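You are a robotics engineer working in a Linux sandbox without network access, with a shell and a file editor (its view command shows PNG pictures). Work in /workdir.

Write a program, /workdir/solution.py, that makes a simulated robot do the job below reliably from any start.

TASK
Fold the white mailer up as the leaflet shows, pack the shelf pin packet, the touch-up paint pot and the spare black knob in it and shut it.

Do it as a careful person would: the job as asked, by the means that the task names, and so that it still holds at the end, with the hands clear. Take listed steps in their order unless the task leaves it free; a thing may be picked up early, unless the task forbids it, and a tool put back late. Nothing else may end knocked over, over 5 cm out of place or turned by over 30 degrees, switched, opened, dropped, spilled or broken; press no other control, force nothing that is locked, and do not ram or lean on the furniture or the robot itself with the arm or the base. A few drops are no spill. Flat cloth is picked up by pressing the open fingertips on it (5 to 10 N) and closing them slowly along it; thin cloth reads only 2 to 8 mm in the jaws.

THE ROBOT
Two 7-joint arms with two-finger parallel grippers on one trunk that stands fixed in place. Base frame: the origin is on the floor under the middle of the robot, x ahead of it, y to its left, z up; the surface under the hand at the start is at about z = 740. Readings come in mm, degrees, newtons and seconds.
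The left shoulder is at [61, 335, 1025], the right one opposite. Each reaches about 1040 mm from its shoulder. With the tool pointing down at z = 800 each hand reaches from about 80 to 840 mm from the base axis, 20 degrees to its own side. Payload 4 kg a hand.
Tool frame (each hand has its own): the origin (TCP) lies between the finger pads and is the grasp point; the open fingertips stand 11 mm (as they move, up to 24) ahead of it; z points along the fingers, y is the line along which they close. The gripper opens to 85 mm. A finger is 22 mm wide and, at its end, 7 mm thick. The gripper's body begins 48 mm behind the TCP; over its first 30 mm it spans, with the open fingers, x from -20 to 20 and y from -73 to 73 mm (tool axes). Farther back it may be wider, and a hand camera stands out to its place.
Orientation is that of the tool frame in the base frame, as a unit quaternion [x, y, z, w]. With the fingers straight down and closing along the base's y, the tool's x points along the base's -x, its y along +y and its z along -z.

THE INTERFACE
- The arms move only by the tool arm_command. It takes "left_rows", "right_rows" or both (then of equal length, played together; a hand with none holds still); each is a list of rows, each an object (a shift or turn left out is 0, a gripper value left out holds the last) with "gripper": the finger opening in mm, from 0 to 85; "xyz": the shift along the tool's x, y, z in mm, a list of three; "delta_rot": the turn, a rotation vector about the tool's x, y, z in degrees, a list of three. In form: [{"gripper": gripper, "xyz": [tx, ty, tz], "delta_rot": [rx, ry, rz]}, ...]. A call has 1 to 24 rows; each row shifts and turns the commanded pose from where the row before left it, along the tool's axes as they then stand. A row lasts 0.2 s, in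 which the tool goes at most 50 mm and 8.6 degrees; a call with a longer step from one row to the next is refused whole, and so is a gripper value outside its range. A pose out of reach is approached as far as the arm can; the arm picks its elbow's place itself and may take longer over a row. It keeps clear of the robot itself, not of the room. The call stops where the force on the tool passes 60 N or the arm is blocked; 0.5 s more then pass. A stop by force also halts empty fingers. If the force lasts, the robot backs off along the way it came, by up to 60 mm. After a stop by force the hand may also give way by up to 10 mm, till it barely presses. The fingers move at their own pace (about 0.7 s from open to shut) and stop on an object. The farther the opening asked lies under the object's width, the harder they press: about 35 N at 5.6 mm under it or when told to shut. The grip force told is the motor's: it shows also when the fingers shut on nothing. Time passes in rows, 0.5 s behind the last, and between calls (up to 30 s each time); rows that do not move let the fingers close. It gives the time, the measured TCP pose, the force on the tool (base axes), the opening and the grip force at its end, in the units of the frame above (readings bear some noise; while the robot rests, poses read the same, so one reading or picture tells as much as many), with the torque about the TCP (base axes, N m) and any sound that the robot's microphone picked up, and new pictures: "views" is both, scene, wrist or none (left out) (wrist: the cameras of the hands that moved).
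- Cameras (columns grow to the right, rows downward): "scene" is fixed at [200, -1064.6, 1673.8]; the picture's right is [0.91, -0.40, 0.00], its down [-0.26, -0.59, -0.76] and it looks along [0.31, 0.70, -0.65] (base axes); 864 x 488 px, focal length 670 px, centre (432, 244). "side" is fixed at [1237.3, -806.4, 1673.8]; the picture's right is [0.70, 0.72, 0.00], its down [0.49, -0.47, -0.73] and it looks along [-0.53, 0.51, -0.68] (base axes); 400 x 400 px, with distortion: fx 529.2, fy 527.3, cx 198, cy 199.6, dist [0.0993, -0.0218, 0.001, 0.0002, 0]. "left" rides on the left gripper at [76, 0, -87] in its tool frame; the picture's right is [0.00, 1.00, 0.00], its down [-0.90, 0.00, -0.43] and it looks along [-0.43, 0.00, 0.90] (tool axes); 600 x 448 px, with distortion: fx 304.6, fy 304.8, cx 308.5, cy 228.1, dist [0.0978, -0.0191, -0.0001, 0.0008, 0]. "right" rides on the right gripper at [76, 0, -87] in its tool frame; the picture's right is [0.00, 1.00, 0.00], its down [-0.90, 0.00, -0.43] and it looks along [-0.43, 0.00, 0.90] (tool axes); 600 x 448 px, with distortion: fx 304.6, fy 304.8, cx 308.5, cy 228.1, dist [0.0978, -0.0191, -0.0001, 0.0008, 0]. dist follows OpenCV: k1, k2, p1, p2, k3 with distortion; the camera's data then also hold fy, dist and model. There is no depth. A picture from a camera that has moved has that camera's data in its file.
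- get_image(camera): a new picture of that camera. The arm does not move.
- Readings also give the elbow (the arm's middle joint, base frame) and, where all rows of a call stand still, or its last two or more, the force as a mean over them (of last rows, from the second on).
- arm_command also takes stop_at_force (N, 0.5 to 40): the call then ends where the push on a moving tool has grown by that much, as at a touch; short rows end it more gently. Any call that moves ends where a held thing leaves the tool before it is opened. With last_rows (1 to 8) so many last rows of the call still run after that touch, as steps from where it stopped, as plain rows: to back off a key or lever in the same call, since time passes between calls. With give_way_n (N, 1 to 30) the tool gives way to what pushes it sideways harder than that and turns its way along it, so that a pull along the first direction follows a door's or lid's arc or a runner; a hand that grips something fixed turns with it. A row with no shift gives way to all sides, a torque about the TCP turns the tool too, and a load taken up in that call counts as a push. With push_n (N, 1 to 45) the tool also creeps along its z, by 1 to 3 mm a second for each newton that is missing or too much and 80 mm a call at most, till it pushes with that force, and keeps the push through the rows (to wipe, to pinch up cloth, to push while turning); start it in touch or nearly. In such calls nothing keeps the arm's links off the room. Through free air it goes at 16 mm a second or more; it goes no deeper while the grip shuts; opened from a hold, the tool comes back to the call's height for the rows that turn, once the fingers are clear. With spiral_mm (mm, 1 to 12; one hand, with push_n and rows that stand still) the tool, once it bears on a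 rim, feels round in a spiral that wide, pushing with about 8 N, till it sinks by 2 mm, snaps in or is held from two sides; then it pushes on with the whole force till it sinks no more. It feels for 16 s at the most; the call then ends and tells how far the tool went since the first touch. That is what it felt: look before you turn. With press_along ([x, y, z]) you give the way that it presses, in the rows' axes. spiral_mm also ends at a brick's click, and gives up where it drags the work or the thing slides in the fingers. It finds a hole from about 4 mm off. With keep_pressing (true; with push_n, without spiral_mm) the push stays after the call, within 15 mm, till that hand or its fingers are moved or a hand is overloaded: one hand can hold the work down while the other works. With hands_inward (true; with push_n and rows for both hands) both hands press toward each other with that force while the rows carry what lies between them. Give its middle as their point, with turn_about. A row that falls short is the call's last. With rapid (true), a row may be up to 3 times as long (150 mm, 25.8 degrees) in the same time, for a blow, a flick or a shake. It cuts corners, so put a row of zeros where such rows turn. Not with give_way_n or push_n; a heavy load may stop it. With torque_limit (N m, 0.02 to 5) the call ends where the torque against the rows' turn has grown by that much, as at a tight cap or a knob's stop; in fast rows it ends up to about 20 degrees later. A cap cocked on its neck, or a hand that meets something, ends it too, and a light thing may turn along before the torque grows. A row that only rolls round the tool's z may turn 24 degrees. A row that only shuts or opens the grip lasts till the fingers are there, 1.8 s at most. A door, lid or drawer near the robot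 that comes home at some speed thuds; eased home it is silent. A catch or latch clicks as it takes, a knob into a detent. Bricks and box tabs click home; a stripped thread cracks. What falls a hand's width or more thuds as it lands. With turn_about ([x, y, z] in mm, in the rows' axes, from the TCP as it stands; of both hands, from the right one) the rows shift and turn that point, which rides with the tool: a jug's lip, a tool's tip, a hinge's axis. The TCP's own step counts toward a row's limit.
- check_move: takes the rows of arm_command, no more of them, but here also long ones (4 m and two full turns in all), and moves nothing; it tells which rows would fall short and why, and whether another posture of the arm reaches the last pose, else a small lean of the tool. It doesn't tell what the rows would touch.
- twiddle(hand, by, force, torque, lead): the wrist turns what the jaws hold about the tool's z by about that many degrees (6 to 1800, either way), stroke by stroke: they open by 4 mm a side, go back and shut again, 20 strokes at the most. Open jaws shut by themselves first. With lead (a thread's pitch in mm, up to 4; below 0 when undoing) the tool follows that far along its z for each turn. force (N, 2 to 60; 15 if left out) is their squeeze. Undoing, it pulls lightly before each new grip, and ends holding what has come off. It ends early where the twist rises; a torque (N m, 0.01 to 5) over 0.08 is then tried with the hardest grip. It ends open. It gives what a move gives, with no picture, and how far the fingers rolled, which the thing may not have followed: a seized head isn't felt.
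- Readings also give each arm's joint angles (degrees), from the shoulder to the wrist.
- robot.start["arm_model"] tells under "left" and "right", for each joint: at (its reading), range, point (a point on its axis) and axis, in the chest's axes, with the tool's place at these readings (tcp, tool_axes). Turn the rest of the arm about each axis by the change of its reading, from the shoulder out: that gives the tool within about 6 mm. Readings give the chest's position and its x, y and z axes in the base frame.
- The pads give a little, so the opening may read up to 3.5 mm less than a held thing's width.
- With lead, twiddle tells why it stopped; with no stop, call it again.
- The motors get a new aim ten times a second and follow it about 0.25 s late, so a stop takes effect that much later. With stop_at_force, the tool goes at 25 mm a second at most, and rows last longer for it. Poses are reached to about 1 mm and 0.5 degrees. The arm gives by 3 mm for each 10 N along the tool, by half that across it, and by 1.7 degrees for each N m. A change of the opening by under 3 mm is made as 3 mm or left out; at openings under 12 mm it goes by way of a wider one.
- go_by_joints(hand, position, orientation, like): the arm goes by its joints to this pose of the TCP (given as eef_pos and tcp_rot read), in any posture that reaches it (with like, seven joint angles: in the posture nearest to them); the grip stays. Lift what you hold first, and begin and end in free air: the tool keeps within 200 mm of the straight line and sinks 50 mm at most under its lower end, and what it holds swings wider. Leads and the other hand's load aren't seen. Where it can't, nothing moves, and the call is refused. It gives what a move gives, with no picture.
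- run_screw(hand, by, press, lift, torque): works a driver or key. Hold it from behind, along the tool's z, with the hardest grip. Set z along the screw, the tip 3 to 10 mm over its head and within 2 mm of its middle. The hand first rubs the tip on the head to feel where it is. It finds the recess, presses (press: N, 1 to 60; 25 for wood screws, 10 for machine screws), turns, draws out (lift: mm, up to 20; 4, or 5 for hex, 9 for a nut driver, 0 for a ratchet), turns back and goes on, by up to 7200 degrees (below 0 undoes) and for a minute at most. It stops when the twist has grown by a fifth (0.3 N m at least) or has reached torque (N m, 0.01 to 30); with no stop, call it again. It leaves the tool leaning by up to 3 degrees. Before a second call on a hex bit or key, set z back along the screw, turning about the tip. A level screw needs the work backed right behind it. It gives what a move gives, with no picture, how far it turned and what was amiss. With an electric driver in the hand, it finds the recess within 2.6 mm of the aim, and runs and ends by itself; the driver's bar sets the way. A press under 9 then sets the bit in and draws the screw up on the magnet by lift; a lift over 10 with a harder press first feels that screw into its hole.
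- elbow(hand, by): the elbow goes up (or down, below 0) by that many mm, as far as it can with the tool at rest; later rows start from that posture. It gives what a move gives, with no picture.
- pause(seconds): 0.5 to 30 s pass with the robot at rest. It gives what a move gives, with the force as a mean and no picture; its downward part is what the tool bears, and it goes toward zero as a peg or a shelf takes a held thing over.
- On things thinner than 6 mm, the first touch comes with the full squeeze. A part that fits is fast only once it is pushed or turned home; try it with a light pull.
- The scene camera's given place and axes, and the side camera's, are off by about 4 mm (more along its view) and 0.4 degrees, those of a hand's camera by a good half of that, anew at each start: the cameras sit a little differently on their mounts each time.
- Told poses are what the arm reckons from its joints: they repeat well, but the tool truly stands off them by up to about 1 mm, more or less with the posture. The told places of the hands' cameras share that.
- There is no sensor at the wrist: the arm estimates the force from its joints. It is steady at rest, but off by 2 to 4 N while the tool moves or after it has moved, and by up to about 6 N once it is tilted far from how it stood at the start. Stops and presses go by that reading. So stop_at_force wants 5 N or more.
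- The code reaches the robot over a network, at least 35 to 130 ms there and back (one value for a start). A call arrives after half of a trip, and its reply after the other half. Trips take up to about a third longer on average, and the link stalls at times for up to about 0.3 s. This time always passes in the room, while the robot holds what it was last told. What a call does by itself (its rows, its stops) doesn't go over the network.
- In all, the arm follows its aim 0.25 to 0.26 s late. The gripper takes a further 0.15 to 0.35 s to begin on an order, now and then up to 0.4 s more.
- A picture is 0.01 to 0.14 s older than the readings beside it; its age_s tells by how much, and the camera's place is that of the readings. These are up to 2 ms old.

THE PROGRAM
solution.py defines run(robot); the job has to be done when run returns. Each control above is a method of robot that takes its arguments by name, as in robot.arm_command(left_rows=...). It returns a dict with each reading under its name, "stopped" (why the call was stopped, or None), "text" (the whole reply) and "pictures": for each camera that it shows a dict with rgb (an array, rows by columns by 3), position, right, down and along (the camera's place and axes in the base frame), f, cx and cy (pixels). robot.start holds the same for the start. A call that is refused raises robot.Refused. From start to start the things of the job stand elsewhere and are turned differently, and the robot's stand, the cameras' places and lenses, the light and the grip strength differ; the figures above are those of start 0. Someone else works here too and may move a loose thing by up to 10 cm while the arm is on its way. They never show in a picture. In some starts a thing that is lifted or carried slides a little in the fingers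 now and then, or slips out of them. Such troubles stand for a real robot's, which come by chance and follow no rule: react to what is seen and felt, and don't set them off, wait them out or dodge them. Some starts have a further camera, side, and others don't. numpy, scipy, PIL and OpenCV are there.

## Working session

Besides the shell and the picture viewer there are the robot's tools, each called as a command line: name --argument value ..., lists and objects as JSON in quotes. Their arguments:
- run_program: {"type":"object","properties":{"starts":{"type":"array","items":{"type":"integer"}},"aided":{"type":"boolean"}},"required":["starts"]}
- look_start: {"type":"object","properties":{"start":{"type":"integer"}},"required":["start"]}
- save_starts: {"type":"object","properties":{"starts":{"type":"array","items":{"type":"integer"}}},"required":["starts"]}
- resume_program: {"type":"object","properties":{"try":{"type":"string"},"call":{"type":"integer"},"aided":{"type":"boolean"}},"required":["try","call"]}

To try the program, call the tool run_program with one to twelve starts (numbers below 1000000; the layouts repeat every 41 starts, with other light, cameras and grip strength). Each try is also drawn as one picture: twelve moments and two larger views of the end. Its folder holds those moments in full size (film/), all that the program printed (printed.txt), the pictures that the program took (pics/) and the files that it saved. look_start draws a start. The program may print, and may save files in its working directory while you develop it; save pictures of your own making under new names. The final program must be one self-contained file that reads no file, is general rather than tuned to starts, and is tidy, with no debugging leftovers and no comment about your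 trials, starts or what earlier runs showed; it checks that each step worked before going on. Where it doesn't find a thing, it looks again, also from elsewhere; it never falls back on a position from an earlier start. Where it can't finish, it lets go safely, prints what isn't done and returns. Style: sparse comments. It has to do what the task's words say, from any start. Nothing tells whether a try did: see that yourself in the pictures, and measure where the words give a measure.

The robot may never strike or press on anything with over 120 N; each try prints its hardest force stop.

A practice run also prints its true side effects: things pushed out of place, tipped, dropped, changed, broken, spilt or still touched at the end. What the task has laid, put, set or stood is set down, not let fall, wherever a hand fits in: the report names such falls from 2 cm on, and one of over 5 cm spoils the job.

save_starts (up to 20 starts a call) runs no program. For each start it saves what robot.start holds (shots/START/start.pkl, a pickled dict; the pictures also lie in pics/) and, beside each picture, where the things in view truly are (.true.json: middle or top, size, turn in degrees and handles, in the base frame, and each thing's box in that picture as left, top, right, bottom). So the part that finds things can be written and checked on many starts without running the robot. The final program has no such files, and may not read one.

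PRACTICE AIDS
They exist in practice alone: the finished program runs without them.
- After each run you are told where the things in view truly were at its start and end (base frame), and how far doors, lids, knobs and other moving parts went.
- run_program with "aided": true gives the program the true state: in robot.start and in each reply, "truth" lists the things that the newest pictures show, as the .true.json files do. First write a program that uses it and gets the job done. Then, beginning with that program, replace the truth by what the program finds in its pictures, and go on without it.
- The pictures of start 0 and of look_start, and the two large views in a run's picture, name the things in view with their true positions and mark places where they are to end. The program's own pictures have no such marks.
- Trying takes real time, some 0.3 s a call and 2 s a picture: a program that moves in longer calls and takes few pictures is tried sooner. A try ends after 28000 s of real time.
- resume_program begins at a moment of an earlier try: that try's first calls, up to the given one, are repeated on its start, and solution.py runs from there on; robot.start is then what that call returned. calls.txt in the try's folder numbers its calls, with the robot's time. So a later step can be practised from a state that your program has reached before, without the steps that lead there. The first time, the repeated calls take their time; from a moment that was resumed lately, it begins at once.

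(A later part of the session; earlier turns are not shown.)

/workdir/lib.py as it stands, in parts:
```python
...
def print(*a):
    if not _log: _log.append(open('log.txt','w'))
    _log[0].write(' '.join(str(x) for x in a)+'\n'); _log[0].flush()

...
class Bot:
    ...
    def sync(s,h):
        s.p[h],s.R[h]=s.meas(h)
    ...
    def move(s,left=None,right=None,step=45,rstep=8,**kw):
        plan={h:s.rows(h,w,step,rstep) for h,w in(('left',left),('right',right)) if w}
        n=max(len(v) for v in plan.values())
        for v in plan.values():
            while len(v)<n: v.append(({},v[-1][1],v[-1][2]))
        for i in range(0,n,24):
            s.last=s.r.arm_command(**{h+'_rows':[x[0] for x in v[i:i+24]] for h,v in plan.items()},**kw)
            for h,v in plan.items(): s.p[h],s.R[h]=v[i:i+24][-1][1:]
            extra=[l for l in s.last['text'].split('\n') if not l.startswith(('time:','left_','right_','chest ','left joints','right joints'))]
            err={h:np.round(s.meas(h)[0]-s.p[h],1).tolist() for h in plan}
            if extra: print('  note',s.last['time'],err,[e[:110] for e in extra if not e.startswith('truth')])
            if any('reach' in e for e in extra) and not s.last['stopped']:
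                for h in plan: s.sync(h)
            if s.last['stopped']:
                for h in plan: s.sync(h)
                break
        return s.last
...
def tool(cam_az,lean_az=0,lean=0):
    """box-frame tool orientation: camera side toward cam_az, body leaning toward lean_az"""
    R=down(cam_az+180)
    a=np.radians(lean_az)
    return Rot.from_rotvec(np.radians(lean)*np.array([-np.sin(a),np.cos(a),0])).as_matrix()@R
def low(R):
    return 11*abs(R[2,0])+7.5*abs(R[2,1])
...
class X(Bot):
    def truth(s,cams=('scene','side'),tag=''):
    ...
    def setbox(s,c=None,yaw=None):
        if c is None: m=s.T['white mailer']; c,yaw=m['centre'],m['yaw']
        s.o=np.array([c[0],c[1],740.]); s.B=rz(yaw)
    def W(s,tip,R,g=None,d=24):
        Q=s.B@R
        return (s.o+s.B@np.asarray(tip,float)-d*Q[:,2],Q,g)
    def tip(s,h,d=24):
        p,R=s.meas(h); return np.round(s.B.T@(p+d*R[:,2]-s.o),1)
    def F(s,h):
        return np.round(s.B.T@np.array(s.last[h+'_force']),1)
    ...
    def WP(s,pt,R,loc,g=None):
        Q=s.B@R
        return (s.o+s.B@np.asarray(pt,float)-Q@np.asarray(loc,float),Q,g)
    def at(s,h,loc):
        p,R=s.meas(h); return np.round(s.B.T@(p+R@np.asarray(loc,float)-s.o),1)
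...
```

run_program --starts '[5]' --aided true

```text
start 5: the program ran to its end; ended at 65 s after 39 calls; force stops 0; side effects: spares box is still touched; picture: runs/013_start5/film.png
truly, at the start (base frame, mm): white mailer middle [496.0, -158.0, 741.0], turned -85.0 degrees; shelf pin packet middle [417.0, 128.0, 750.0], turned -61.0 degrees; white mailer inside top [500.0, -158.0, 743.0], turned -85.0 degrees; touch-up paint pot middle [665.0, 72.0, 755.0], turned 151.0 degrees; spare black knob middle [578.0, 119.0, 752.0], turned 141.0 degrees; white mailer right outer wall middle [505.0, -276.0, 741.0], turned to -0.0 degrees (shut 90.0, open 0.0); white mailer back wall middle [582.0, -151.0, 741.0], turned to -0.0 degrees (shut 90.0, open 0.0); white mailer right wall top middle [508.0, -309.0, 741.0], turned to 0.0 degrees (shut 90.0, open 0.0); white mailer front wall middle [410.0, -165.0, 741.0], turned to 0.0 degrees (shut 90.0, open 0.0); white mailer right back ear middle [589.0, -261.0, 741.0], turned to 0.0 degrees (shut 90.0, open 0.0); white mailer right front ear middle [420.0, -275.0, 741.0], turned to -0.0 degrees (shut 90.0, open 0.0); white mailer right inner wall middle [511.0, -341.0, 741.0], turned to 0.0 degrees (shut 90.0, open 0.0); white mailer left inner wall middle [481.0, 24.0, 741.0], turned to 0.0 degrees (shut 90.0, open 0.0); white mailer left outer wall middle [486.0, -41.0, 741.0], turned to -0.0 degrees (shut 90.0, open 0.0); white mailer lid middle [666.0, -145.0, 741.0], turned to -0.0 degrees (shut 90.0, open 0.0); white mailer right lid wing middle [674.0, -243.0, 741.0], turned to 0.0 degrees (shut 90.0, open 0.0)
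truly, at the end (base frame, mm): white mailer middle [497.0, -160.0, 741.0], turned -85.0 degrees; shelf pin packet middle [417.0, 128.0, 750.0], turned -61.0 degrees; white mailer inside top [501.0, -160.0, 743.0], turned -85.0 degrees; touch-up paint pot middle [665.0, 72.0, 755.0], turned 151.0 degrees; spare black knob middle [578.0, 119.0, 752.0], turned 141.0 degrees; white mailer left outer wall middle [488.0, -42.0, 742.0], turned to 0.0 degrees (shut 90.0, open 0.0); white mailer front wall middle [412.0, -167.0, 742.0], turned to 0.0 degrees (shut 90.0, open 0.0); white mailer back wall middle [583.0, -153.0, 741.0], turned to 0.0 degrees (shut 90.0, open 0.0); white mailer left back ear middle [573.0, -44.0, 742.0], turned to 0.0 degrees (shut 90.0, open 0.0); white mailer left wall top middle [485.0, -10.0, 742.0], turned to -0.0 degrees (shut 90.0, open 0.0); white mailer left front ear middle [404.0, -57.0, 742.0], turned to 0.0 degrees (shut 90.0, open 0.0); white mailer right front ear middle [422.0, -276.0, 742.0], turned to 0.1 degrees (shut 90.0, open 0.0); white mailer left inner wall middle [482.0, 23.0, 742.0], turned to -0.0 degrees (shut 90.0, open 0.0); white mailer right outer wall middle [507.0, -278.0, 742.0], turned to 0.0 degrees (shut 90.0, open 0.0); white mailer lid middle [667.0, -146.0, 742.0], turned to -0.0 degrees (shut 90.0, open 0.0); white mailer left lid wing middle [660.0, -48.0, 741.0], turned to 0.0 degrees (shut 90.0, open 0.0)
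truly, parts that move: white mailer right outer wall turns from 90 (shut) to 0 (open) degrees: -0 at the start, -0 to -0 on the way, 0 at the end; white mailer back wall turns from 90 (shut) to 0 (open) degrees: -0 at the start, -0 to -0 on the way, 0 at the end; white mailer right wall top turns from 90 (shut) to 0 (open) degrees: 0 at the start, 0 to 0 on the way, -0 at the end; white mailer front wall turns from 90 (shut) to 0 (open) degrees: 0 at the start, 0 to 0 on the way, 0 at the end; white mailer right back ear turns from 90 (shut) to 0 (open) degrees: 0 at the start, 0 to 0 on the way, 0 at the end; white mailer right front ear turns from 90 (shut) to 0 (open) degrees: -0 at the start, -0 to 0.1 on the way, 0.1 at the end; white mailer right inner wall turns from 90 (shut) to 0 (open) degrees: 0 at the start, 0 to 0 on the way, 0 at the end; white mailer left inner wall turns from 90 (shut) to 0 (open) degrees: 0 at the start, 0 to 0 on the way, -0 at the end
```

```bash
cd /workdir; ./L | cut -c1-130
```

```text
 box [496.0, -158.0, 741.0] -85.0 0 bw=-0 fw=0 Liw=0 Low=-0 lid=-0 Rbe=0 Rfe=-0 Riw=0 Rlidwing=0 Row=-0 Rwt=0
press B [ -22.5 -120.9    0.3] A [  70.  -125.7    1.2] [ 0.9 -0.4 -0.1] [-34.2  10.2   8.8] [-12.5  -5.7  31.3]
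push B [ -21.9 -114.5    0.3] A [  70.6 -117.9    1.2] [ 1.5 -9.   2.5] [-34.1  10.3   8.9] [-9.9 -0.  29.2]
lift B [ -22.  -106.3   15.6] A [  69.7 -111.     3.7] [ 1.6  0.9 -0.2] [-33.9  10.6   8.9] [-9.8  0.3 29.5]
 box [496.0, -159.0, 741.0] -85.0 0 bw=0 fw=0 Lbe=0 Lfe=0 Liw=-0 Llidwing=0 Low=0 Lwt=-0 lid=0 Rfe=0 Row=0
yaw B [ -22.8 -107.5   15. ] A [  69.1 -107.3    3.2] [0.  0.2 0.6] [-33.8  10.5   8.9] [-9.5  0.1 29.2]
 box [496.0, -159.0, 741.0] -85.0 0 bw=0 fw=0 Lbe=0 Lfe=0 Liw=-0 Llidwing=0 Low=0 Lwt=-0 lid=0 Rfe=0 Row=0
yaw B [ -21.8 -114.8   14.9] A [  69.8 -107.1    3.4] [ 0.4  0.7 -0.8] [-33.8  10.5   8.9] [-9.2  0.2 29. ]
 box [496.0, -159.0, 741.0] -85.0 0 bw=0 fw=0 Lbe=0 Lfe=0 Liw=-0 Llidwing=-0 Low=0 Lwt=-0 lid=0 Rfe=0 Row=0
up B [ -22.3 -107.2   27.1] A [ 70.  -99.3  27.2] [0.6 0.8 0. ] [-33.8  10.5   8.9] [-8.8  0.2 28.6]
 box [496.0, -159.0, 741.0] -85.0 0 bw=0 fw=0 Lbe=0 Lfe=0 Liw=-0 Llidwing=-0 Low=0 Lwt=-0 lid=0 Rfe=0 Row=0
free box [496.0, -159.0, 741.0] -85.0 0 bw=0 fw=0 Lbe=0 Lfe=0 Liw=-0 Llidwing=-0 Low=0 Lwt=-0 lid=-0 Rfe=0 Row=0
push B [-22.9 -96.4  21.3] A [ 69.7 -96.1  21.5] [ 1.  -1.1 -0.7] [-33.5  10.7   9.1] [-9.7 -3.3 24.4]
 box [497.0, -159.0, 741.0] -85.0 0 bw=0 fw=0 Lbe=0 Lfe=0 Liw=-0 Low=0 Lwt=-0 lid=-0 Rfe=0 Row=0 Rwt=-0
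free box [497.0, -159.0, 741.0] -85.0 0 bw=0 fw=0 Lbe=0 Lfe=0 Liw=-0 Llidwing=-0 Low=0 Lwt=-0 lid=-0 Rfe=0 Row=0
push B [-22.5 -75.8  30.4] A [ 70.1 -75.5  30.6] [ 1.   0.1 -0.5] [-33.4  10.8   9.1] [-9.5 -3.1 24.2]
 box [497.0, -159.0, 741.0] -85.0 0 bw=0 fw=0 Lbe=0 Lfe=0 Liw=-0 Low=0 Lwt=-0 lid=-0 Rfe=0 Row=0 Rwt=-0
free box [497.0, -159.0, 741.0] -85.0 0 bw=0 fw=0 Lbe=0 Lfe=0 Liw=-0 Llidwing=-0 Low=0 Lwt=-0 lid=-0 Rfe=0 Row=0
push B [-22.4 -59.   40.1] A [ 70.2 -58.7  40.3] [ 0.2  0.2 -0.2] [-33.3  10.9   9.2] [-8.5 -3.2 24.2]
 box [497.0, -159.0, 741.0] -85.0 0 bw=0 fw=0 Lbe=0 Lfe=0 Liw=-0 Low=0 Lwt=-0 lid=-0 Rfe=0 Row=0 Rwt=-0
free box [497.0, -159.0, 741.0] -85.0 0 bw=0 fw=0 Lbe=0 Lfe=0 Liw=-0 Llidwing=0 Low=0 Lwt=-0 lid=-0 Rfe=0 Row=0
push B [-23.  -46.4  40.9] A [ 69.6 -46.1  41.1] [-0.2  0.   0.4] [-33.2  11.    9.1] [-8.1 -2.8 23.9]
 box [497.0, -159.0, 741.0] -85.0 0 bw=0 fw=0 Lbe=0 Lfe=0 Liw=-0 Low=0 Lwt=-0 lid=-0 Rfe=0 Row=0 Rwt=-0
free box [497.0, -160.0, 741.0] -85.0 0 bw=0 fw=0 Lbe=0 Lfe=0 Liw=-0 Llidwing=0 Low=0 Lwt=-0 lid=-0 Rfe=0 Row=0
push B [-23.  -35.8  40.9] A [ 69.6 -35.5  41.1] [ 0.9  0.8 -0.5] [-33.   11.1   9.1] [-7.8 -2.6 23.6]
 box [497.0, -160.0, 741.0] -85.0 0 bw=0 fw=0 Lbe=0 Lfe=0 Liw=-0 Low=0 Lwt=-0 Rbe=0 Rfe=0 Row=0 Rwt=-0
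free box [497.0, -160.0, 741.0] -85.0 0 bw=0 fw=0 Lbe=0 Lfe=0 Liw=-0 Llidwing=0 Low=0 Lwt=-0 lid=-0 Rfe=0 Row=0
later box [497.0, -160.0, 741.0] -85.0 0 bw=0 fw=0 Lbe=0 Lfe=0 Liw=-0 Llidwing=0 Low=0 Lwt=-0 lid=-0 Rfe=0 Row=0
```

```bash
cd /workdir; cat > solution.py <<'E'
import sys; sys.path.insert(0,'/workdir')
from lib import *
from lib import print
def run(robot):
    b=X(robot); b.truth(); b.setbox()
    H=tool(0,180,35); P=tool(-90)
    Bf=[-11,0,24]
    def s(t): print(t,'B',b.at('right',Bf),b.F('right'),b.tip('left'),b.F('left'))
    hx=np.array([-30,10,low(H)+3]); xb=-20
    for D,dx in ((13,3),(17,4),(21,5)):
        b.move(left=[b.W(hx+[0,0,50],H,0)],right=[b.WP([xb,-122,50],P,Bf,0)]*4,step=30)
        b.move(left=[b.W(hx+[0,0,7],H)],right=[b.WP([xb,-122,5],P,Bf)],step=30)
        b.move(left=[b.W(hx+[0,0,-24],H)],right=[b.WP([xb,-120,-0.7],P,Bf)],step=3); s('press')
        b.move(left=[b.W(hx+[0,-D*.8,-24],H)],right=[b.WP([xb+dx,-115+D,-.7],P,Bf)],step=2); s('push')
        L=58
        def arc(a,dz=0): a=np.radians(a); return np.array([xb+dx,-115+L-(L-D)*np.cos(a)-0*a,L*np.sin(a)+dz])
        def arc(a,dz=0): k=min(1,1.3-a/50);a=np.radians(a); return np.array([xb+dx*k,-115+D*k+L-L*np.cos(a),L*np.sin(a)+dz])
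        for aa in ([2,5,9,13],[17,21,25],[29,33,37,41]):
            b.move(right=[b.WP(arc(a),P,Bf) for a in aa]); s(aa[-1]); T=b.truth(('left',))
            if T['white mailer front wall']['now']<5: break
        b.move(left=[b.W(hx+[0,0,-15],H)],right=[b.WP([xb,-130,40],P,Bf)],step=5); T=b.truth(('left',),tag='free')
        if T['white mailer front wall']['now']>8: break
        b.move(left=[b.W(hx+[0,0,10],H)],step=5); b.truth(('left',)); b.setbox()
    else: return
    b.move(right=[b.WP([40,-130,40],P,Bf),b.WP([40,-130,1],P,Bf),b.WP([40,-105,1],P,Bf)],step=8)
    for y,z in ((-95,20),(-75,30),(-58,40),(-45,40),(-35,40)):
        b.move(right=[b.WP([40,y,z],P,Bf)],step=8); s('push'); b.truth(('left',))
        b.move(right=[b.WP([40,y-25,z-5],P,Bf)],step=8); b.truth(('left',),tag='free')
    robot.pause(seconds=20); b.truth(tag='later')
E
```

```text
(no output)
```

run_program --starts '[5]' --aided true

```text
start 5: the program ran to its end; ended at 53 s after 44 calls; force stops 2, the hardest at 60 N; side effects: none; picture: runs/014_start5/film.png
truly, at the start (base frame, mm): white mailer middle [496.0, -158.0, 741.0], turned -85.0 degrees; shelf pin packet middle [417.0, 128.0, 750.0], turned -61.0 degrees; white mailer inside top [500.0, -158.0, 743.0], turned -85.0 degrees; touch-up paint pot middle [665.0, 72.0, 755.0], turned 151.0 degrees; spare black knob middle [578.0, 119.0, 752.0], turned 141.0 degrees; white mailer right outer wall middle [505.0, -276.0, 741.0], turned to -0.0 degrees (shut 90.0, open 0.0); white mailer back wall middle [582.0, -151.0, 741.0], turned to -0.0 degrees (shut 90.0, open 0.0); white mailer right wall top middle [508.0, -309.0, 741.0], turned to 0.0 degrees (shut 90.0, open 0.0); white mailer front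 wall middle [410.0, -165.0, 741.0], turned to 0.0 degrees (shut 90.0, open 0.0); white mailer right back ear middle [589.0, -261.0, 741.0], turned to 0.0 degrees (shut 90.0, open 0.0); white mailer right front ear middle [420.0, -275.0, 741.0], turned to -0.0 degrees (shut 90.0, open 0.0); white mailer right inner wall middle [511.0, -341.0, 741.0], turned to 0.0 degrees (shut 90.0, open 0.0); white mailer left inner wall middle [481.0, 24.0, 741.0], turned to 0.0 degrees (shut 90.0, open 0.0); white mailer left outer wall middle [486.0, -41.0, 741.0], turned to -0.0 degrees (shut 90.0, open 0.0); white mailer lid middle [666.0, -145.0, 741.0], turned to -0.0 degrees (shut 90.0, open 0.0); white mailer right lid wing middle [674.0, -243.0, 741.0], turned to 0.0 degrees (shut 90.0, open 0.0)
truly, at the end (base frame, mm): white mailer middle [532.0, -160.0, 741.0], turned -82.0 degrees; shelf pin packet middle [417.0, 128.0, 750.0], turned -61.0 degrees; white mailer inside top [536.0, -159.0, 743.0], turned -82.0 degrees; touch-up paint pot middle [665.0, 72.0, 755.0], turned 151.0 degrees; spare black knob middle [578.0, 119.0, 752.0], turned 141.0 degrees; white mailer left outer wall middle [516.0, -43.0, 742.0], turned to 0.1 degrees (shut 90.0, open 0.0); white mailer front wall middle [447.0, -171.0, 745.0], turned to 7.7 degrees (shut 90.0, open 0.0); white mailer left front ear middle [434.0, -62.0, 745.0], turned to 0.0 degrees (shut 90.0, open 0.0); white mailer back wall middle [617.0, -148.0, 741.0], turned to -0.0 degrees (shut 90.0, open 0.0); white mailer left wall top middle [512.0, -10.0, 742.0], turned to -0.1 degrees (shut 90.0, open 0.0); white mailer left back ear middle [601.0, -40.0, 742.0], turned to 0.1 degrees (shut 90.0, open 0.0); white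 mailer left inner wall middle [508.0, 22.0, 742.0], turned to -0.1 degrees (shut 90.0, open 0.0); white mailer right front ear middle [462.0, -280.0, 745.0], turned to 0.0 degrees (shut 90.0, open 0.0); white mailer right outer wall middle [547.0, -277.0, 742.0], turned to 0.1 degrees (shut 90.0, open 0.0); white mailer right back ear middle [630.0, -258.0, 742.0], turned to 0.2 degrees (shut 90.0, open 0.0); white mailer lid middle [701.0, -137.0, 742.0], turned to 0.1 degrees (shut 90.0, open 0.0)
truly, parts that move: white mailer right outer wall turns from 90 (shut) to 0 (open) degrees: -0 at the start, -0 to 0.4 on the way, 0.1 at the end; white mailer back wall turns from 90 (shut) to 0 (open) degrees: -0 at the start, -0 to 0.3 on the way, -0 at the end; white mailer right wall top turns from 90 (shut) to 0 (open) degrees: 0 at the start, 0 to 0 on the way, 0 at the end; white mailer front wall turns from 90 (shut) to 0 (open) degrees: 0 at the start, 0 to 22.8 on the way, 7.7 at the end; white mailer right back ear turns from 90 (shut) to 0 (open) degrees: 0 at the start, 0 to 0.2 on the way, 0.2 at the end; white mailer right front ear turns from 90 (shut) to 0 (open) degrees: -0 at the start, -0 to -0 on the way, 0 at the end; white mailer right inner wall turns from 90 (shut) to 0 (open) degrees: 0 at the start, 0 to 0 on the way, 0 at the end; white mailer left inner wall turns from 90 (shut) to 0 (open) degrees: 0 at the start, -0.1 to 0 on the way, -0.1 at the end
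```

```bash
cd /workdir; ./L | cut -c1-100
```

```text
 box [496.0, -158.0, 741.0] -85.0 0 bw=-0 fw=0 Liw=0 Low=-0 lid=-0 Rbe=0 Rfe=-0 Riw=0 Rlidwing=0 Row
press B [ -20.  -120.3    0.5] [ 0.9  0.3 -0.8] [-29.6   9.6   8.8] [-14.   -8.3  38.1]
push B [ -17.4 -113.     0. ] [  0.4 -16.6   5.2] [-28.5  11.    8.9] [-9.1  3.2 32.6]
13 B [ -15.8 -110.8   10.4] [  1.2 -14.6  -0.8] [-28.1  11.6   9. ] [-8.3  3.7 32.2]
 box [499.0, -160.0, 741.0] -84.0 0 bw=0 fw=10 Lbe=0 Lfe=0 Liw=-0 Llidwing=0 Low=1 Lwt=-0 lid=-0 Rfe
25 B [ -16.  -107.5   23. ] [  1.4 -11.3  -0.3] [-28.1  11.7   9. ] [-8.   3.8 32.2]
 box [499.0, -160.0, 741.0] -84.0 0 bw=0 fw=23 Lbe=0 Lfe=0 Liw=-0 Llidwing=0 Low=1 Lwt=-0 lid=-0 Rfe
41 B [-18.8 -94.7  38.3] [0.8 0.1 0.3] [-28.   11.7   9. ] [-8.1  3.6 32.3]
 box [499.0, -160.0, 741.0] -84.0 0 bw=0 fw=6 Lbe=0 Lfe=0 Liw=-0 Llidwing=0 Low=1 Lwt=-0 lid=-0 Rfe=
free box [499.0, -160.0, 741.0] -84.0 0 bw=0 fw=6 Lbe=0 Lfe=0 Liw=-0 Llidwing=0 Low=1 Lwt=-0 lid=-0 
 box [499.0, -159.0, 741.0] -84.0 0 bw=0 fw=6 Lbe=0 Lfe=0 Liw=-0 Llidwing=0 Low=1 Lwt=-0 lid=-0 Rfe=
press B [ -20.  -119.9    0. ] [1.7 0.3 2. ] [-28.7  10.3   8.9] [-15.3  -7.2  37.9]
  note 26.6 {'left': [13.1, -0.0, 24.1], 'right': [-12.3, -0.6, 1.0]} ['stops so far: 1, the hardest
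push B [ -16.7 -111.     0. ] [ 0.9 -0.1 -1.1] [-28.1  10.2   9.8] [-2.4  0.4  2.6]
  note 28.0 {'right': [-2.0, 0.6, -1.3]} ['stops so far: 1, the hardest at 60 N']
13 B [-17.  -98.4  11.7] [ 0.5 -3.1 -1.6] [-27.9  12.5  10.1] [-2.3  1.9  2.9]
 box [514.0, -159.0, 742.0] -84.0 0 bw=0 fw=15 Lbe=0 Lfe=0 Liw=-0 Low=0 Lwt=-0 lid=-0 Rbe=0 Rfe=0 Ro
  note 29.3 {'right': [-0.4, 0.9, 0.1]} ['stops so far: 1, the hardest at 60 N']
25 B [-17.9 -96.1  24.7] [ 1.  -0.3 -0.9] [-28.   11.9   9.8] [-2.5  1.5  2.6]
 box [514.0, -159.0, 741.0] -84.0 0 bw=-0 fw=8 Lbe=0 Lfe=0 Liw=-0 Low=0 Lwt=-0 lid=0 Rbe=0 Rfe=0 Row
  note 30.8 {'right': [-1.0, 0.1, -0.5]} ['stops so far: 1, the hardest at 60 N']
41 B [-18.5 -93.4  37.7] [ 1.4 -0.8  0. ] [-28.   11.9   9.8] [-2.6  1.4  2.8]
 box [514.0, -159.0, 741.0] -84.0 0 bw=-0 fw=8 Lbe=0 Lfe=0 Liw=-0 Low=0 Lwt=-0 lid=0 Rbe=0 Rfe=0 Row
  note 33.1 {'left': [2.1, -1.9, 14.6], 'right': [-1.5, 0.2, -0.6]} ['stops so far: 1, the hardest a
free box [514.0, -159.0, 741.0] -84.0 0 bw=0 fw=8 Lbe=0 Lfe=0 Liw=-0 Low=0 Lwt=-0 lid=-0 Rbe=0 Rfe=0
  note 35.0 {'left': [0.9, -1.1, -1.4]} ['stops so far: 1, the hardest at 60 N']
 box [513.0, -159.0, 741.0] -84.0 0 bw=0 fw=8 Lbe=0 Lfe=0 Liw=-0 Low=0 Lwt=-0 lid=0 Rbe=0 Rfe=0 Row=
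  note 36.5 {'left': [1.4, -0.9, -0.9], 'right': [-1.4, 0.3, -1.4]} ['stops so far: 1, the hardest a
  note 37.5 {'left': [1.3, -0.9, -0.3], 'right': [-1.5, 0.0, -1.5]} ['stops so far: 1, the hardest a
  note 40.3 {'left': [1.4, -1.1, 23.4], 'right': [-1.1, 0.3, 0.8]} ['stops so far: 1, the hardest at
press B [ -20.5 -120.9    0.2] [ 1.8 -0.1  3.5] [-28.6  11.4   8.9] [-12.6  -6.8  36.7]
  note 44.1 {'left': [17.0, -0.3, 24.1], 'right': [-16.3, -0.4, 0.9]} ['stops so far: 2, the hardest
push B [ -16.5 -110.8   -0. ] [1.1 0.8 0.2] [-27.5  11.1   9.8] [-1.7 -0.   1. ]
  note 45.5 {'right': [-1.5, -0.3, -1.0]} ['stops so far: 2, the hardest at 60 N']
13 B [-14.9 -94.3  11.9] [ 1.4 -2.5 -0.4] [-27.8  12.9   9.7] [-1.   2.2  1.1]
 box [533.0, -161.0, 742.0] -82.0 0 bw=0 fw=15 Lbe=0 Lfe=0 Liw=-0 Low=0 Lwt=-0 lid=0 Rbe=0 Rfe=0 Row
  note 46.8 {'right': [0.3, 0.4, -0.5]} ['stops so far: 2, the hardest at 60 N']
25 B [-16.5 -92.5  24. ] [ 0.   1.2 -0.4] [-27.9  12.3   9.5] [-1.3  2.   1.5]
 box [533.0, -161.0, 741.0] -82.0 0 bw=-0 fw=8 Lbe=0 Lfe=0 Liw=-0 Low=0 Lwt=-0 lid=0 Rbe=0 Rfe=0 Row
  note 48.3 {'right': [0.2, 0.2, -0.5]} ['stops so far: 2, the hardest at 60 N']
41 B [-17.9 -90.6  37.6] [ 0.5  1.3 -0.4] [-27.9  12.2   9.5] [-1.1  1.8  1.6]
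 box [533.0, -161.0, 741.0] -82.0 0 bw=-0 fw=8 Lbe=0 Lfe=0 Liw=-0 Low=0 Lwt=-0 lid=0 Rbe=0 Rfe=0 Row
  note 50.6 {'left': [2.1, -1.9, 14.6], 'right': [0.5, 0.0, -0.5]} ['stops so far: 2, the hardest at
free box [533.0, -161.0, 741.0] -82.0 0 bw=0 fw=8 Lbe=0 Lfe=0 Liw=-0 Low=0 Lwt=-0 lid=0 Rbe=0 Rfe=0 
  note 52.5 {'left': [0.0, 0.1, -1.2]} ['stops so far: 2, the hardest at 60 N']
 box [532.0, -160.0, 741.0] -82.0 0 bw=-0 fw=8 Lbe=0 Lfe=0 Liw=-0 Low=0 Lwt=-0 lid=0 Rbe=0 Rfe=0 Row
```

```bash
cd /workdir; sed -i "s/'left joints','right joints'))/'left joints','right joints','stops so far'))/g" lib.py; cat > solution.py <<'E'
import sys; sys.path.insert(0,'/workdir')
from lib import *
from lib import print
def run(robot):
    b=X(robot); b.truth(); b.setbox()
    H=tool(0,180,35); P=tool(-90)
    Bf=[-11,0,24]
    def s(t): print(t,'B',b.at('right',Bf),b.F('right'),b.tip('left'),b.F('left'))
    hx=np.array([-30,15,low(H)+3]); xb=-20
    D,dx=13,3
    b.move(left=[b.W(hx+[0,0,50],H,0)],right=[b.WP([xb,-122,50],P,Bf,0)]*4,step=30)
    b.move(left=[b.W(hx+[0,0,7],H)],right=[b.WP([xb,-122,5],P,Bf)],step=30)
    b.move(left=[b.W(hx+[0,0,-20],H)],right=[b.WP([xb,-120,-0.7],P,Bf)],step=3); s('press')
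    b.move(left=[b.W(hx+[0,-D*.8,-20],H)],right=[b.WP([xb+dx,-115+D,-.7],P,Bf)],step=2); s('push')
    L=58
    def arc(a,dz=0): a=np.radians(a); return np.array([xb+dx,-115+D+L-L*np.cos(a),L*np.sin(a)+dz])
    b.move(right=[b.WP(arc(a),P,Bf) for a in [2,5,9,13,17,21,25,29,33,37,41]]); s('up'); T=b.truth(('left',))
    b.move(left=[b.W(hx+[0,0,-15],H)],right=[b.WP([xb,-130,40],P,Bf)],step=5); T=b.truth(('left',),tag='free')
    b.move(right=[b.WP([40,-130,40],P,Bf),b.WP([40,-130,1],P,Bf),b.WP([40,-108,1],P,Bf)],step=8)
    for y,z in ((-95,20),(-75,30),(-58,40),(-45,40),(-35,40),(-25,35)):
        b.move(right=[b.WP([40,y,z],P,Bf)],step=8); s('push'); b.truth(('left',))
        b.move(right=[b.WP([40,y-25,z-5],P,Bf)],step=8); b.truth(('left',),tag='free')
    robot.pause(seconds=10); b.truth(tag='later')
    robot.pause(seconds=30); b.truth(tag='later')
E
```

```text
(no output)
```

run_program --starts '[5]' --aided true

```text
start 5: the program ran to its end; ended at 80 s after 41 calls; force stops 0; side effects: spares box is still touched; picture: runs/015_start5/film.png
truly, at the start (base frame, mm): white mailer middle [496.0, -158.0, 741.0], turned -85.0 degrees; shelf pin packet middle [417.0, 128.0, 750.0], turned -61.0 degrees; white mailer inside top [500.0, -158.0, 743.0], turned -85.0 degrees; touch-up paint pot middle [665.0, 72.0, 755.0], turned 151.0 degrees; spare black knob middle [578.0, 119.0, 752.0], turned 141.0 degrees; white mailer right outer wall middle [505.0, -276.0, 741.0], turned to -0.0 degrees (shut 90.0, open 0.0); white mailer back wall middle [582.0, -151.0, 741.0], turned to -0.0 degrees (shut 90.0, open 0.0); white mailer right wall top middle [508.0, -309.0, 741.0], turned to 0.0 degrees (shut 90.0, open 0.0); white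 mailer front wall middle [410.0, -165.0, 741.0], turned to 0.0 degrees (shut 90.0, open 0.0); white mailer right back ear middle [589.0, -261.0, 741.0], turned to 0.0 degrees (shut 90.0, open 0.0); white mailer right front ear middle [420.0, -275.0, 741.0], turned to -0.0 degrees (shut 90.0, open 0.0); white mailer right inner wall middle [511.0, -341.0, 741.0], turned to 0.0 degrees (shut 90.0, open 0.0); white mailer left inner wall middle [481.0, 24.0, 741.0], turned to 0.0 degrees (shut 90.0, open 0.0); white mailer left outer wall middle [486.0, -41.0, 741.0], turned to -0.0 degrees (shut 90.0, open 0.0); white mailer lid middle [666.0, -145.0, 741.0], turned to -0.0 degrees (shut 90.0, open 0.0); white mailer right lid wing middle [674.0, -243.0, 741.0], turned to 0.0 degrees (shut 90.0, open 0.0)
truly, at the end (base frame, mm): white mailer middle [502.0, -161.0, 741.0], turned -84.0 degrees; shelf pin packet middle [417.0, 128.0, 750.0], turned -61.0 degrees; white mailer inside top [506.0, -160.0, 743.0], turned -84.0 degrees; touch-up paint pot middle [665.0, 72.0, 755.0], turned 151.0 degrees; spare black knob middle [578.0, 119.0, 752.0], turned 141.0 degrees; white mailer front wall middle [418.0, -170.0, 750.0], turned to 17.3 degrees (shut 90.0, open 0.0); white mailer left outer wall middle [490.0, -43.0, 742.0], turned to 0.8 degrees (shut 90.0, open 0.0); white mailer right front ear middle [431.0, -279.0, 750.0], turned to 0.0 degrees (shut 90.0, open 0.0); white mailer back wall middle [588.0, -151.0, 742.0], turned to 0.1 degrees (shut 90.0, open 0.0); white mailer left back ear middle [575.0, -42.0, 742.0], turned to 0.0 degrees (shut 90.0, open 0.0); white mailer left wall top middle [486.0, -11.0, 742.0], turned to -0.1 degrees (shut 90.0, open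 0.0); white mailer left front ear middle [408.0, -60.0, 750.0], turned to 0.0 degrees (shut 90.0, open 0.0); white mailer right outer wall middle [515.0, -278.0, 742.0], turned to 0.1 degrees (shut 90.0, open 0.0); white mailer left inner wall middle [483.0, 21.0, 743.0], turned to -0.0 degrees (shut 90.0, open 0.0); white mailer right wall top middle [518.0, -311.0, 742.0], turned to -0.0 degrees (shut 90.0, open 0.0); white mailer lid middle [672.0, -143.0, 742.0], turned to -0.1 degrees (shut 90.0, open 0.0)
truly, parts that move: white mailer right outer wall turns from 90 (shut) to 0 (open) degrees: -0 at the start, -0 to 0.2 on the way, 0.1 at the end; white mailer back wall turns from 90 (shut) to 0 (open) degrees: -0 at the start, -0 to 0.1 on the way, 0.1 at the end; white mailer right wall top turns from 90 (shut) to 0 (open) degrees: 0 at the start, 0 to 0 on the way, -0 at the end; white mailer front wall turns from 90 (shut) to 0 (open) degrees: 0 at the start, 0 to 41 on the way, 17.3 at the end; white mailer right back ear turns from 90 (shut) to 0 (open) degrees: 0 at the start, 0 to 0 on the way, 0 at the end; white mailer right front ear turns from 90 (shut) to 0 (open) degrees: -0 at the start, -0 to -0 on the way, 0 at the end; white mailer right inner wall turns from 90 (shut) to 0 (open) degrees: 0 at the start, 0 to 0 on the way, 0 at the end; white mailer left inner wall turns from 90 (shut) to 0 (open) degrees: 0 at the start, 0 to 0 on the way, -0 at the end
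```

```bash
cd /workdir; ./L | cut -c1-100
```

```text
 box [496.0, -158.0, 741.0] -85.0 0 bw=-0 fw=0 Liw=0 Low=-0 lid=-0 Rbe=0 Rfe=-0 Riw=0 Rlidwing=0 Row
press B [ -20.2 -121.1   -0. ] [0.7 0.1 0.3] [-29.3  14.8   8.8] [-11.4  -6.8  31.5]
push B [ -16.6 -111.3    0. ] [  2.4 -15.    6. ] [-27.8  16.3   8.9] [-6.3  5.4 26. ]
up B [-15.9 -96.9  38.8] [  1.7 -15.    6.8] [-27.7  16.6   9. ] [-5.3  5.7 26.2]
 box [500.0, -160.0, 741.0] -84.0 0 bw=0 fw=41 Lbe=0 Lfe=0 Liw=-0 Llidwing=0 Low=1 Lwt=-0 lid=-0 Rfe
free box [500.0, -160.0, 741.0] -84.0 0 bw=0 fw=16 Lbe=0 Lfe=0 Liw=-0 Llidwing=-0 Low=1 Lwt=-0 lid=-
push B [ 41.  -99.8  19.9] [ 3.3 -5.4  1.1] [-27.6  17.5   9. ] [-5.3 -1.8 21.1]
 box [502.0, -160.0, 741.0] -84.0 0 bw=0 fw=33 Lbe=0 Lfe=0 Liw=-0 Low=1 Lwt=-0 lid=-0 Rfe=0 Row=0 Rw
free box [502.0, -160.0, 741.0] -84.0 0 bw=0 fw=17 Lbe=0 Lfe=0 Liw=-0 Llidwing=-0 Low=1 Lwt=-0 lid=-
push B [ 40.  -75.7  30.2] [ 1.1  0.5 -0.8] [-27.5  17.4   9. ] [-5.3 -1.8 20.9]
 box [502.0, -160.0, 741.0] -84.0 0 bw=0 fw=17 Lbe=0 Lfe=0 Liw=-0 Low=1 Lwt=-0 lid=-0 Rfe=0 Row=0 Rw
free box [502.0, -160.0, 741.0] -84.0 0 bw=0 fw=17 Lbe=0 Lfe=0 Liw=-0 Llidwing=-0 Low=1 Lwt=-0 lid=-
push B [ 40.5 -59.3  39.6] [ 0.5 -0.1  0.3] [-27.4  17.5   9. ] [-5.4 -1.7 20.9]
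 box [502.0, -160.0, 741.0] -84.0 0 bw=0 fw=17 Lbe=0 Lfe=0 Liw=-0 Low=1 Lwt=-0 lid=-0 Rfe=0 Row=0 Rw
free box [502.0, -160.0, 741.0] -84.0 0 bw=0 fw=17 Lbe=0 Lfe=0 Liw=-0 Low=1 Lwt=-0 lid=-0 Rfe=0 Row=
push B [ 40.8 -45.5  39.3] [1.6 0.2 1.1] [-27.3  17.5   9. ] [-5.1 -1.8 20.7]
 box [502.0, -160.0, 741.0] -84.0 0 bw=0 fw=17 Lbe=0 Lfe=0 Liw=-0 Low=1 Lwt=-0 lid=-0 Rfe=0 Row=0 Rw
free box [502.0, -160.0, 741.0] -84.0 0 bw=0 fw=17 Lbe=0 Lfe=0 Liw=-0 Low=1 Lwt=-0 lid=-0 Rfe=0 Row=
push B [ 40.7 -35.3  39.3] [ 0.5 -0.7 -0.8] [-27.3  17.6   9. ] [-5.3 -1.7 21. ]
 box [502.0, -160.0, 741.0] -84.0 0 bw=0 fw=17 Lbe=0 Lfe=0 Liw=-0 Low=1 Lwt=-0 lid=-0 Rfe=0 Row=0 Rw
free box [502.0, -160.0, 741.0] -84.0 0 bw=0 fw=17 Lbe=0 Lfe=0 Liw=-0 Low=1 Lwt=-0 lid=-0 Rfe=0 Row=
push B [ 40.6 -25.3  33.8] [ 1.3  1.  -0.7] [-27.2  17.6   9. ] [-5.3 -1.9 21.3]
 box [502.0, -160.0, 741.0] -84.0 0 bw=0 fw=17 Lbe=0 Lfe=0 Liw=-0 Low=1 Lwt=-0 Rbe=0 Rfe=0 Row=0 Rwt
free box [502.0, -160.0, 741.0] -84.0 0 bw=0 fw=17 Lbe=0 Lfe=0 Liw=-0 Low=1 Lwt=-0 lid=-0 Rfe=0 Row=
later box [502.0, -160.0, 741.0] -84.0 0 bw=0 fw=17 Lbe=0 Lfe=0 Liw=-0 Low=1 Lwt=-0 lid=-0 Rfe=0 Row
later box [502.0, -161.0, 741.0] -84.0 0 bw=0 fw=17 Lbe=0 Lfe=0 Liw=-0 Low=1 Lwt=-0 lid=-0 Rfe=0 Row
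```

```bash
cd /workdir; head -14 runs/015_start5/calls.txt | tr '\n' ';'; cat >> lib.py <<'E'
def arcface(a,r,zmin=0.5):
    """leading bottom edge of an upright finger that holds the front wall at angle a, at radius r"""
    a=np.radians(a); return -56.5-r*np.cos(a)-1.5*np.sin(a), max(zmin,1.5+r*np.sin(a)-1.5*np.cos(a))
E
cat > solution.py <<'E'
import sys; sys.path.insert(0,'/workdir')
from lib import *
from lib import print
def run(robot):
    b=X(robot); b.truth(); b.setbox()
    H=tool(0,180,35); P=tool(-90)
    Bf=[-11,0,24]
    def s(t): print(t,'B',b.at('right',Bf),b.F('right'),b.tip('left'),b.F('left'))
    hx=np.array([-60,30,low(H)+3]); H=tool(0,180,45)
    b.move(left=[b.W(b.tip('left')+[0,0,30],H),b.W(hx+[0,0,30],H),b.W(hx+[0,0,-18],H)],step=5)
    b.move(right=[b.WP([20,-130,40],P,Bf),b.WP([20,-130,1],P,Bf),b.WP([20,-108,1],P,Bf)],step=8)
    def pt(a):
        y,z=arcface(a,45)
        if a<75: return b.WP([20,-56.5-58*np.cos(np.radians(a)),max(1,58*np.sin(np.radians(a))-18)],P,Bf)
        return b.WP([20,y,z],P,Bf)
    a0=30
    for a in (60,90,110,130,150,170):
        b.move(right=[pt(x) for x in range(a0,a+1,5)],step=8); s('push'); T=b.truth(('left',))
        a0=int(a*.4)//5*5
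        b.move(right=[pt(x) for x in range(a,a0-1,-10)],step=8); b.truth(('left',),tag='free')
    robot.pause(seconds=10); b.truth(tag='later')
    robot.pause(seconds=30); b.truth(tag='later')
E
```

```text
1 0.1 s get_image;2 0.2 s get_image;3 3.5 s arm_command;4 4.5 s arm_command;5 6.9 s arm_command;6 9.6 s arm_command;7 12.4 s arm_command;8 12.5 s get_image;9 14.9 s arm_command;10 15.0 s get_image;11 18.8 s arm_command;12 20.0 s arm_command;13 20.1 s get_image;14 21.6 s arm_command;
```

resume_program --try "runs/015_start5" --call 10 --aided true

```text
start 5: the program ran to its end; ended at 110 s after 34 calls; force stops 0; side effects: spares box is still touched; picture: runs/016_start5/film.png
truly, at the start (base frame, mm): white mailer middle [496.0, -158.0, 741.0], turned -85.0 degrees; shelf pin packet middle [417.0, 128.0, 750.0], turned -61.0 degrees; white mailer inside top [500.0, -158.0, 743.0], turned -85.0 degrees; touch-up paint pot middle [665.0, 72.0, 755.0], turned 151.0 degrees; spare black knob middle [578.0, 119.0, 752.0], turned 141.0 degrees; white mailer right outer wall middle [505.0, -276.0, 741.0], turned to -0.0 degrees (shut 90.0, open 0.0); white mailer back wall middle [582.0, -151.0, 741.0], turned to -0.0 degrees (shut 90.0, open 0.0); white mailer right wall top middle [508.0, -309.0, 741.0], turned to 0.0 degrees (shut 90.0, open 0.0); white mailer front wall middle [410.0, -165.0, 741.0], turned to 0.0 degrees (shut 90.0, open 0.0); white mailer right back ear middle [589.0, -261.0, 741.0], turned to 0.0 degrees (shut 90.0, open 0.0); white mailer right front ear middle [420.0, -275.0, 741.0], turned to -0.0 degrees (shut 90.0, open 0.0); white mailer right inner wall middle [511.0, -341.0, 741.0], turned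 to 0.0 degrees (shut 90.0, open 0.0); white mailer left inner wall middle [481.0, 24.0, 741.0], turned to 0.0 degrees (shut 90.0, open 0.0); white mailer left outer wall middle [486.0, -41.0, 741.0], turned to -0.0 degrees (shut 90.0, open 0.0); white mailer lid middle [666.0, -145.0, 741.0], turned to -0.0 degrees (shut 90.0, open 0.0); white mailer right lid wing middle [674.0, -243.0, 741.0], turned to 0.0 degrees (shut 90.0, open 0.0)
truly, at the end (base frame, mm): white mailer middle [506.0, -164.0, 741.0], turned -84.0 degrees; shelf pin packet middle [417.0, 128.0, 750.0], turned -61.0 degrees; white mailer inside top [510.0, -164.0, 743.0], turned -84.0 degrees; touch-up paint pot middle [665.0, 72.0, 755.0], turned 151.0 degrees; spare black knob middle [578.0, 119.0, 752.0], turned 141.0 degrees; white mailer front wall middle [446.0, -171.0, 770.0], turned to 83.2 degrees (shut 90.0, open 0.0); white mailer left outer wall middle [493.0, -47.0, 742.0], turned to 0.4 degrees (shut 90.0, open 0.0); white mailer left back ear middle [578.0, -46.0, 742.0], turned to 0.2 degrees (shut 90.0, open 0.0); white mailer left wall top middle [490.0, -14.0, 742.0], turned to -0.1 degrees (shut 90.0, open 0.0); white mailer right front ear middle [444.0, -277.0, 768.0], turned to -33.6 degrees (shut 90.0, open 0.0); white mailer back wall middle [592.0, -155.0, 742.0], turned to 0.1 degrees (shut 90.0, open 0.0); white mailer left front ear middle [421.0, -67.0, 768.0], turned to -33.6 degrees (shut 90.0, open 0.0); white mailer left inner wall middle [486.0, 18.0, 742.0], turned to -0.0 degrees (shut 90.0, open 0.0); white mailer left lid wing middle [665.0, -48.0, 742.0], turned to 0.0 degrees (shut 90.0, open 0.0); white mailer right outer wall middle [519.0, -282.0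, 742.0], turned to 0.1 degrees (shut 90.0, open 0.0); white mailer lid middle [675.0, -146.0, 742.0], turned to -0.1 degrees (shut 90.0, open 0.0)
truly, parts that move: white mailer right outer wall turns from 90 (shut) to 0 (open) degrees: -0 at the start, -0 to 0.4 on the way, 0.1 at the end; white mailer back wall turns from 90 (shut) to 0 (open) degrees: -0 at the start, -0 to 0.1 on the way, 0.1 at the end; white mailer right wall top turns from 90 (shut) to 0 (open) degrees: 0 at the start, -0.1 to 0 on the way, -0.1 at the end; white mailer front wall turns from 90 (shut) to 0 (open) degrees: 0 at the start, 0 to 154.2 on the way, 83.2 at the end; white mailer right back ear turns from 90 (shut) to 0 (open) degrees: 0 at the start, 0 to 0 on the way, 0 at the end; white mailer right front ear turns from 90 (shut) to 0 (open) degrees: -0 at the start, -50.8 to -0 on the way, -33.6 at the end; white mailer right inner wall turns from 90 (shut) to 0 (open) degrees: 0 at the start, 0 to 0 on the way, 0 at the end; white mailer left inner wall turns from 90 (shut) to 0 (open) degrees: 0 at the start, 0 to 0 on the way, -0 at the end
```

```bash
cd /workdir; ./L | cut -c1-100
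```

```text
 box [500.0, -160.0, 741.0] -84.0 0 bw=0 fw=16 Lbe=0 Lfe=0 Liw=-0 Llidwing=-0 Low=1 Lwt=-0 lid=-0 Rf
push B [ 20.2 -89.7  32.9] [ 2.7 -7.3  2. ] [-59.9  29.6  10.4] [-14.1  -8.7  54.2]
 box [502.0, -161.0, 741.0] -84.0 0 bw=0 fw=54 Lbe=0 Lfe=0 Liw=-0 Llidwing=0 Low=1 Lwt=-0 lid=-0 Rfe
free box [503.0, -161.0, 741.0] -84.0 0 bw=0 fw=25 Lbe=0 Lfe=0 Liw=-0 Llidwing=0 Low=1 Lwt=-0 lid=-0
push B [ 20.2 -59.2  46.7] [-0.9 -3.4 -1.5] [-59.2  30.6  10.8] [-13.   -7.7  53.7]
 box [503.0, -162.0, 741.0] -84.0 0 bw=0 fw=85 Lbe=0 Lfe=0 Liw=-0 Llidwing=0 Low=1 Lwt=-0 lid=-0 Rfe
free box [504.0, -162.0, 741.0] -84.0 0 bw=0 fw=42 Lbe=0 Lfe=0 Liw=-0 Llidwing=0 Low=1 Lwt=-0 lid=-0
push B [ 20.  -42.2  45.4] [-0.  -3.3  0.8] [-58.7  31.   10.8] [-11.6  -6.7  53. ]
 box [504.0, -162.0, 741.0] -84.0 0 bw=0 fw=105 Lbe=0 Lfe=0 Liw=-0 Llidwing=0 Low=1 Lwt=-0 Rfe=0 Row
free box [504.0, -162.0, 741.0] -84.0 0 bw=0 fw=52 Lbe=0 Lfe=0 Liw=-0 Llidwing=0 Low=1 Lwt=-0 lid=-0
push B [ 19.6 -27.5  37.9] [-0.2 -1.1  3.2] [-58.3  31.4  10.5] [-10.9  -6.4  52.7]
 box [504.0, -163.0, 741.0] -84.0 0 bw=0 fw=126 Lbe=0 Lfe=-0 Liw=-0 Llidwing=0 Low=1 Lwt=-0 Rfe=0 Ro
free box [504.0, -163.0, 741.0] -84.0 0 bw=0 fw=64 Lbe=0 Lfe=-0 Liw=-0 Llidwing=0 Low=1 Lwt=-0 lid=-
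push B [ 20.2 -18.6  29.6] [ 2.6 -6.2  9.5] [-57.9  31.7  10.6] [-10.2  -5.7  52.2]
 box [505.0, -163.0, 741.0] -84.0 0 bw=0 fw=141 Lbe=0 Lfe=-12 Liw=-0 Llidwing=0 Low=0 Lwt=-0 Rfe=-12
free box [505.0, -163.0, 741.0] -84.0 0 bw=0 fw=73 Lbe=0 Lfe=-1 Liw=-0 Llidwing=0 Low=0 Lwt=-0 lid=-
push B [ 19.9 -13.6  22.2] [  3.2 -10.   24.4] [-57.5  32.1  10.6] [-9.2 -5.  51.6]
 box [505.0, -163.0, 741.0] -84.0 0 bw=0 fw=154 Lbe=0 Lfe=-51 Liw=-0 Llidwing=0 Low=0 Lwt=-0 Rfe=-51
free box [505.0, -163.0, 741.0] -84.0 0 bw=0 fw=83 Lbe=0 Lfe=-34 Liw=-0 Llidwing=0 Low=0 Lwt=-0 lid=
later box [505.0, -164.0, 741.0] -84.0 0 bw=0 fw=83 Lbe=0 Lfe=-34 Liw=-0 Llidwing=0 Low=0 Lwt=-0 lid
later box [506.0, -164.0, 741.0] -84.0 0 bw=0 fw=83 Lbe=0 Lfe=-34 Liw=-0 Llidwing=0 Low=0 Lwt=-0 lid
```

```bash
cd /workdir; cat > solution.py <<'E'
import sys; sys.path.insert(0,'/workdir')
from lib import *
from lib import print
def run(robot):
    b=X(robot); b.truth(); b.setbox()
    P=tool(-90)
    Bf=[-11,0,24]
    def s(t): print(t,'B',b.at('right',Bf),b.F('right'),b.tip('left'),b.F('left'))
    H=tool(0,180,45); hx=np.array([-60,30,low(H)+3]); 
    b.move(left=[b.W(b.tip('left')+[0,0,40],H)],step=5); b.sync('left')
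    b.move(left=[b.W(hx+[0,0,30],H),b.W(hx+[0,0,-15],H)],step=5)
    b.move(right=[b.WP([20,-130,40],P,Bf),b.WP([20,-130,1],P,Bf),b.WP([20,-108,1],P,Bf)],step=8)
    def pt(a):
        y,z=arcface(a,45)
        if a<75: return b.WP([20,-56.5-58*np.cos(np.radians(a)),max(1,58*np.sin(np.radians(a))-18)],P,Bf)
        return b.WP([20,y,z],P,Bf)
    a0=30
    for a,t in ((125,0),(125,0),(125,0),(125,0),(125,10),(125,30),(125,30),(135,0),(135,30)):
        b.move(right=[pt(x) for x in range(a0,a+1,8)]+[pt(a)],step=12)
        if t: b.last=robot.pause(seconds=t)
        s('push %d'%t); T=b.truth(('left',))
        a0=45
        b.move(right=[pt(x) for x in range(a,a0-1,-10)],step=12); b.truth(('left',),tag='free')
    robot.pause(seconds=30); b.truth(tag='later')
E
```

```text
(no output)
```

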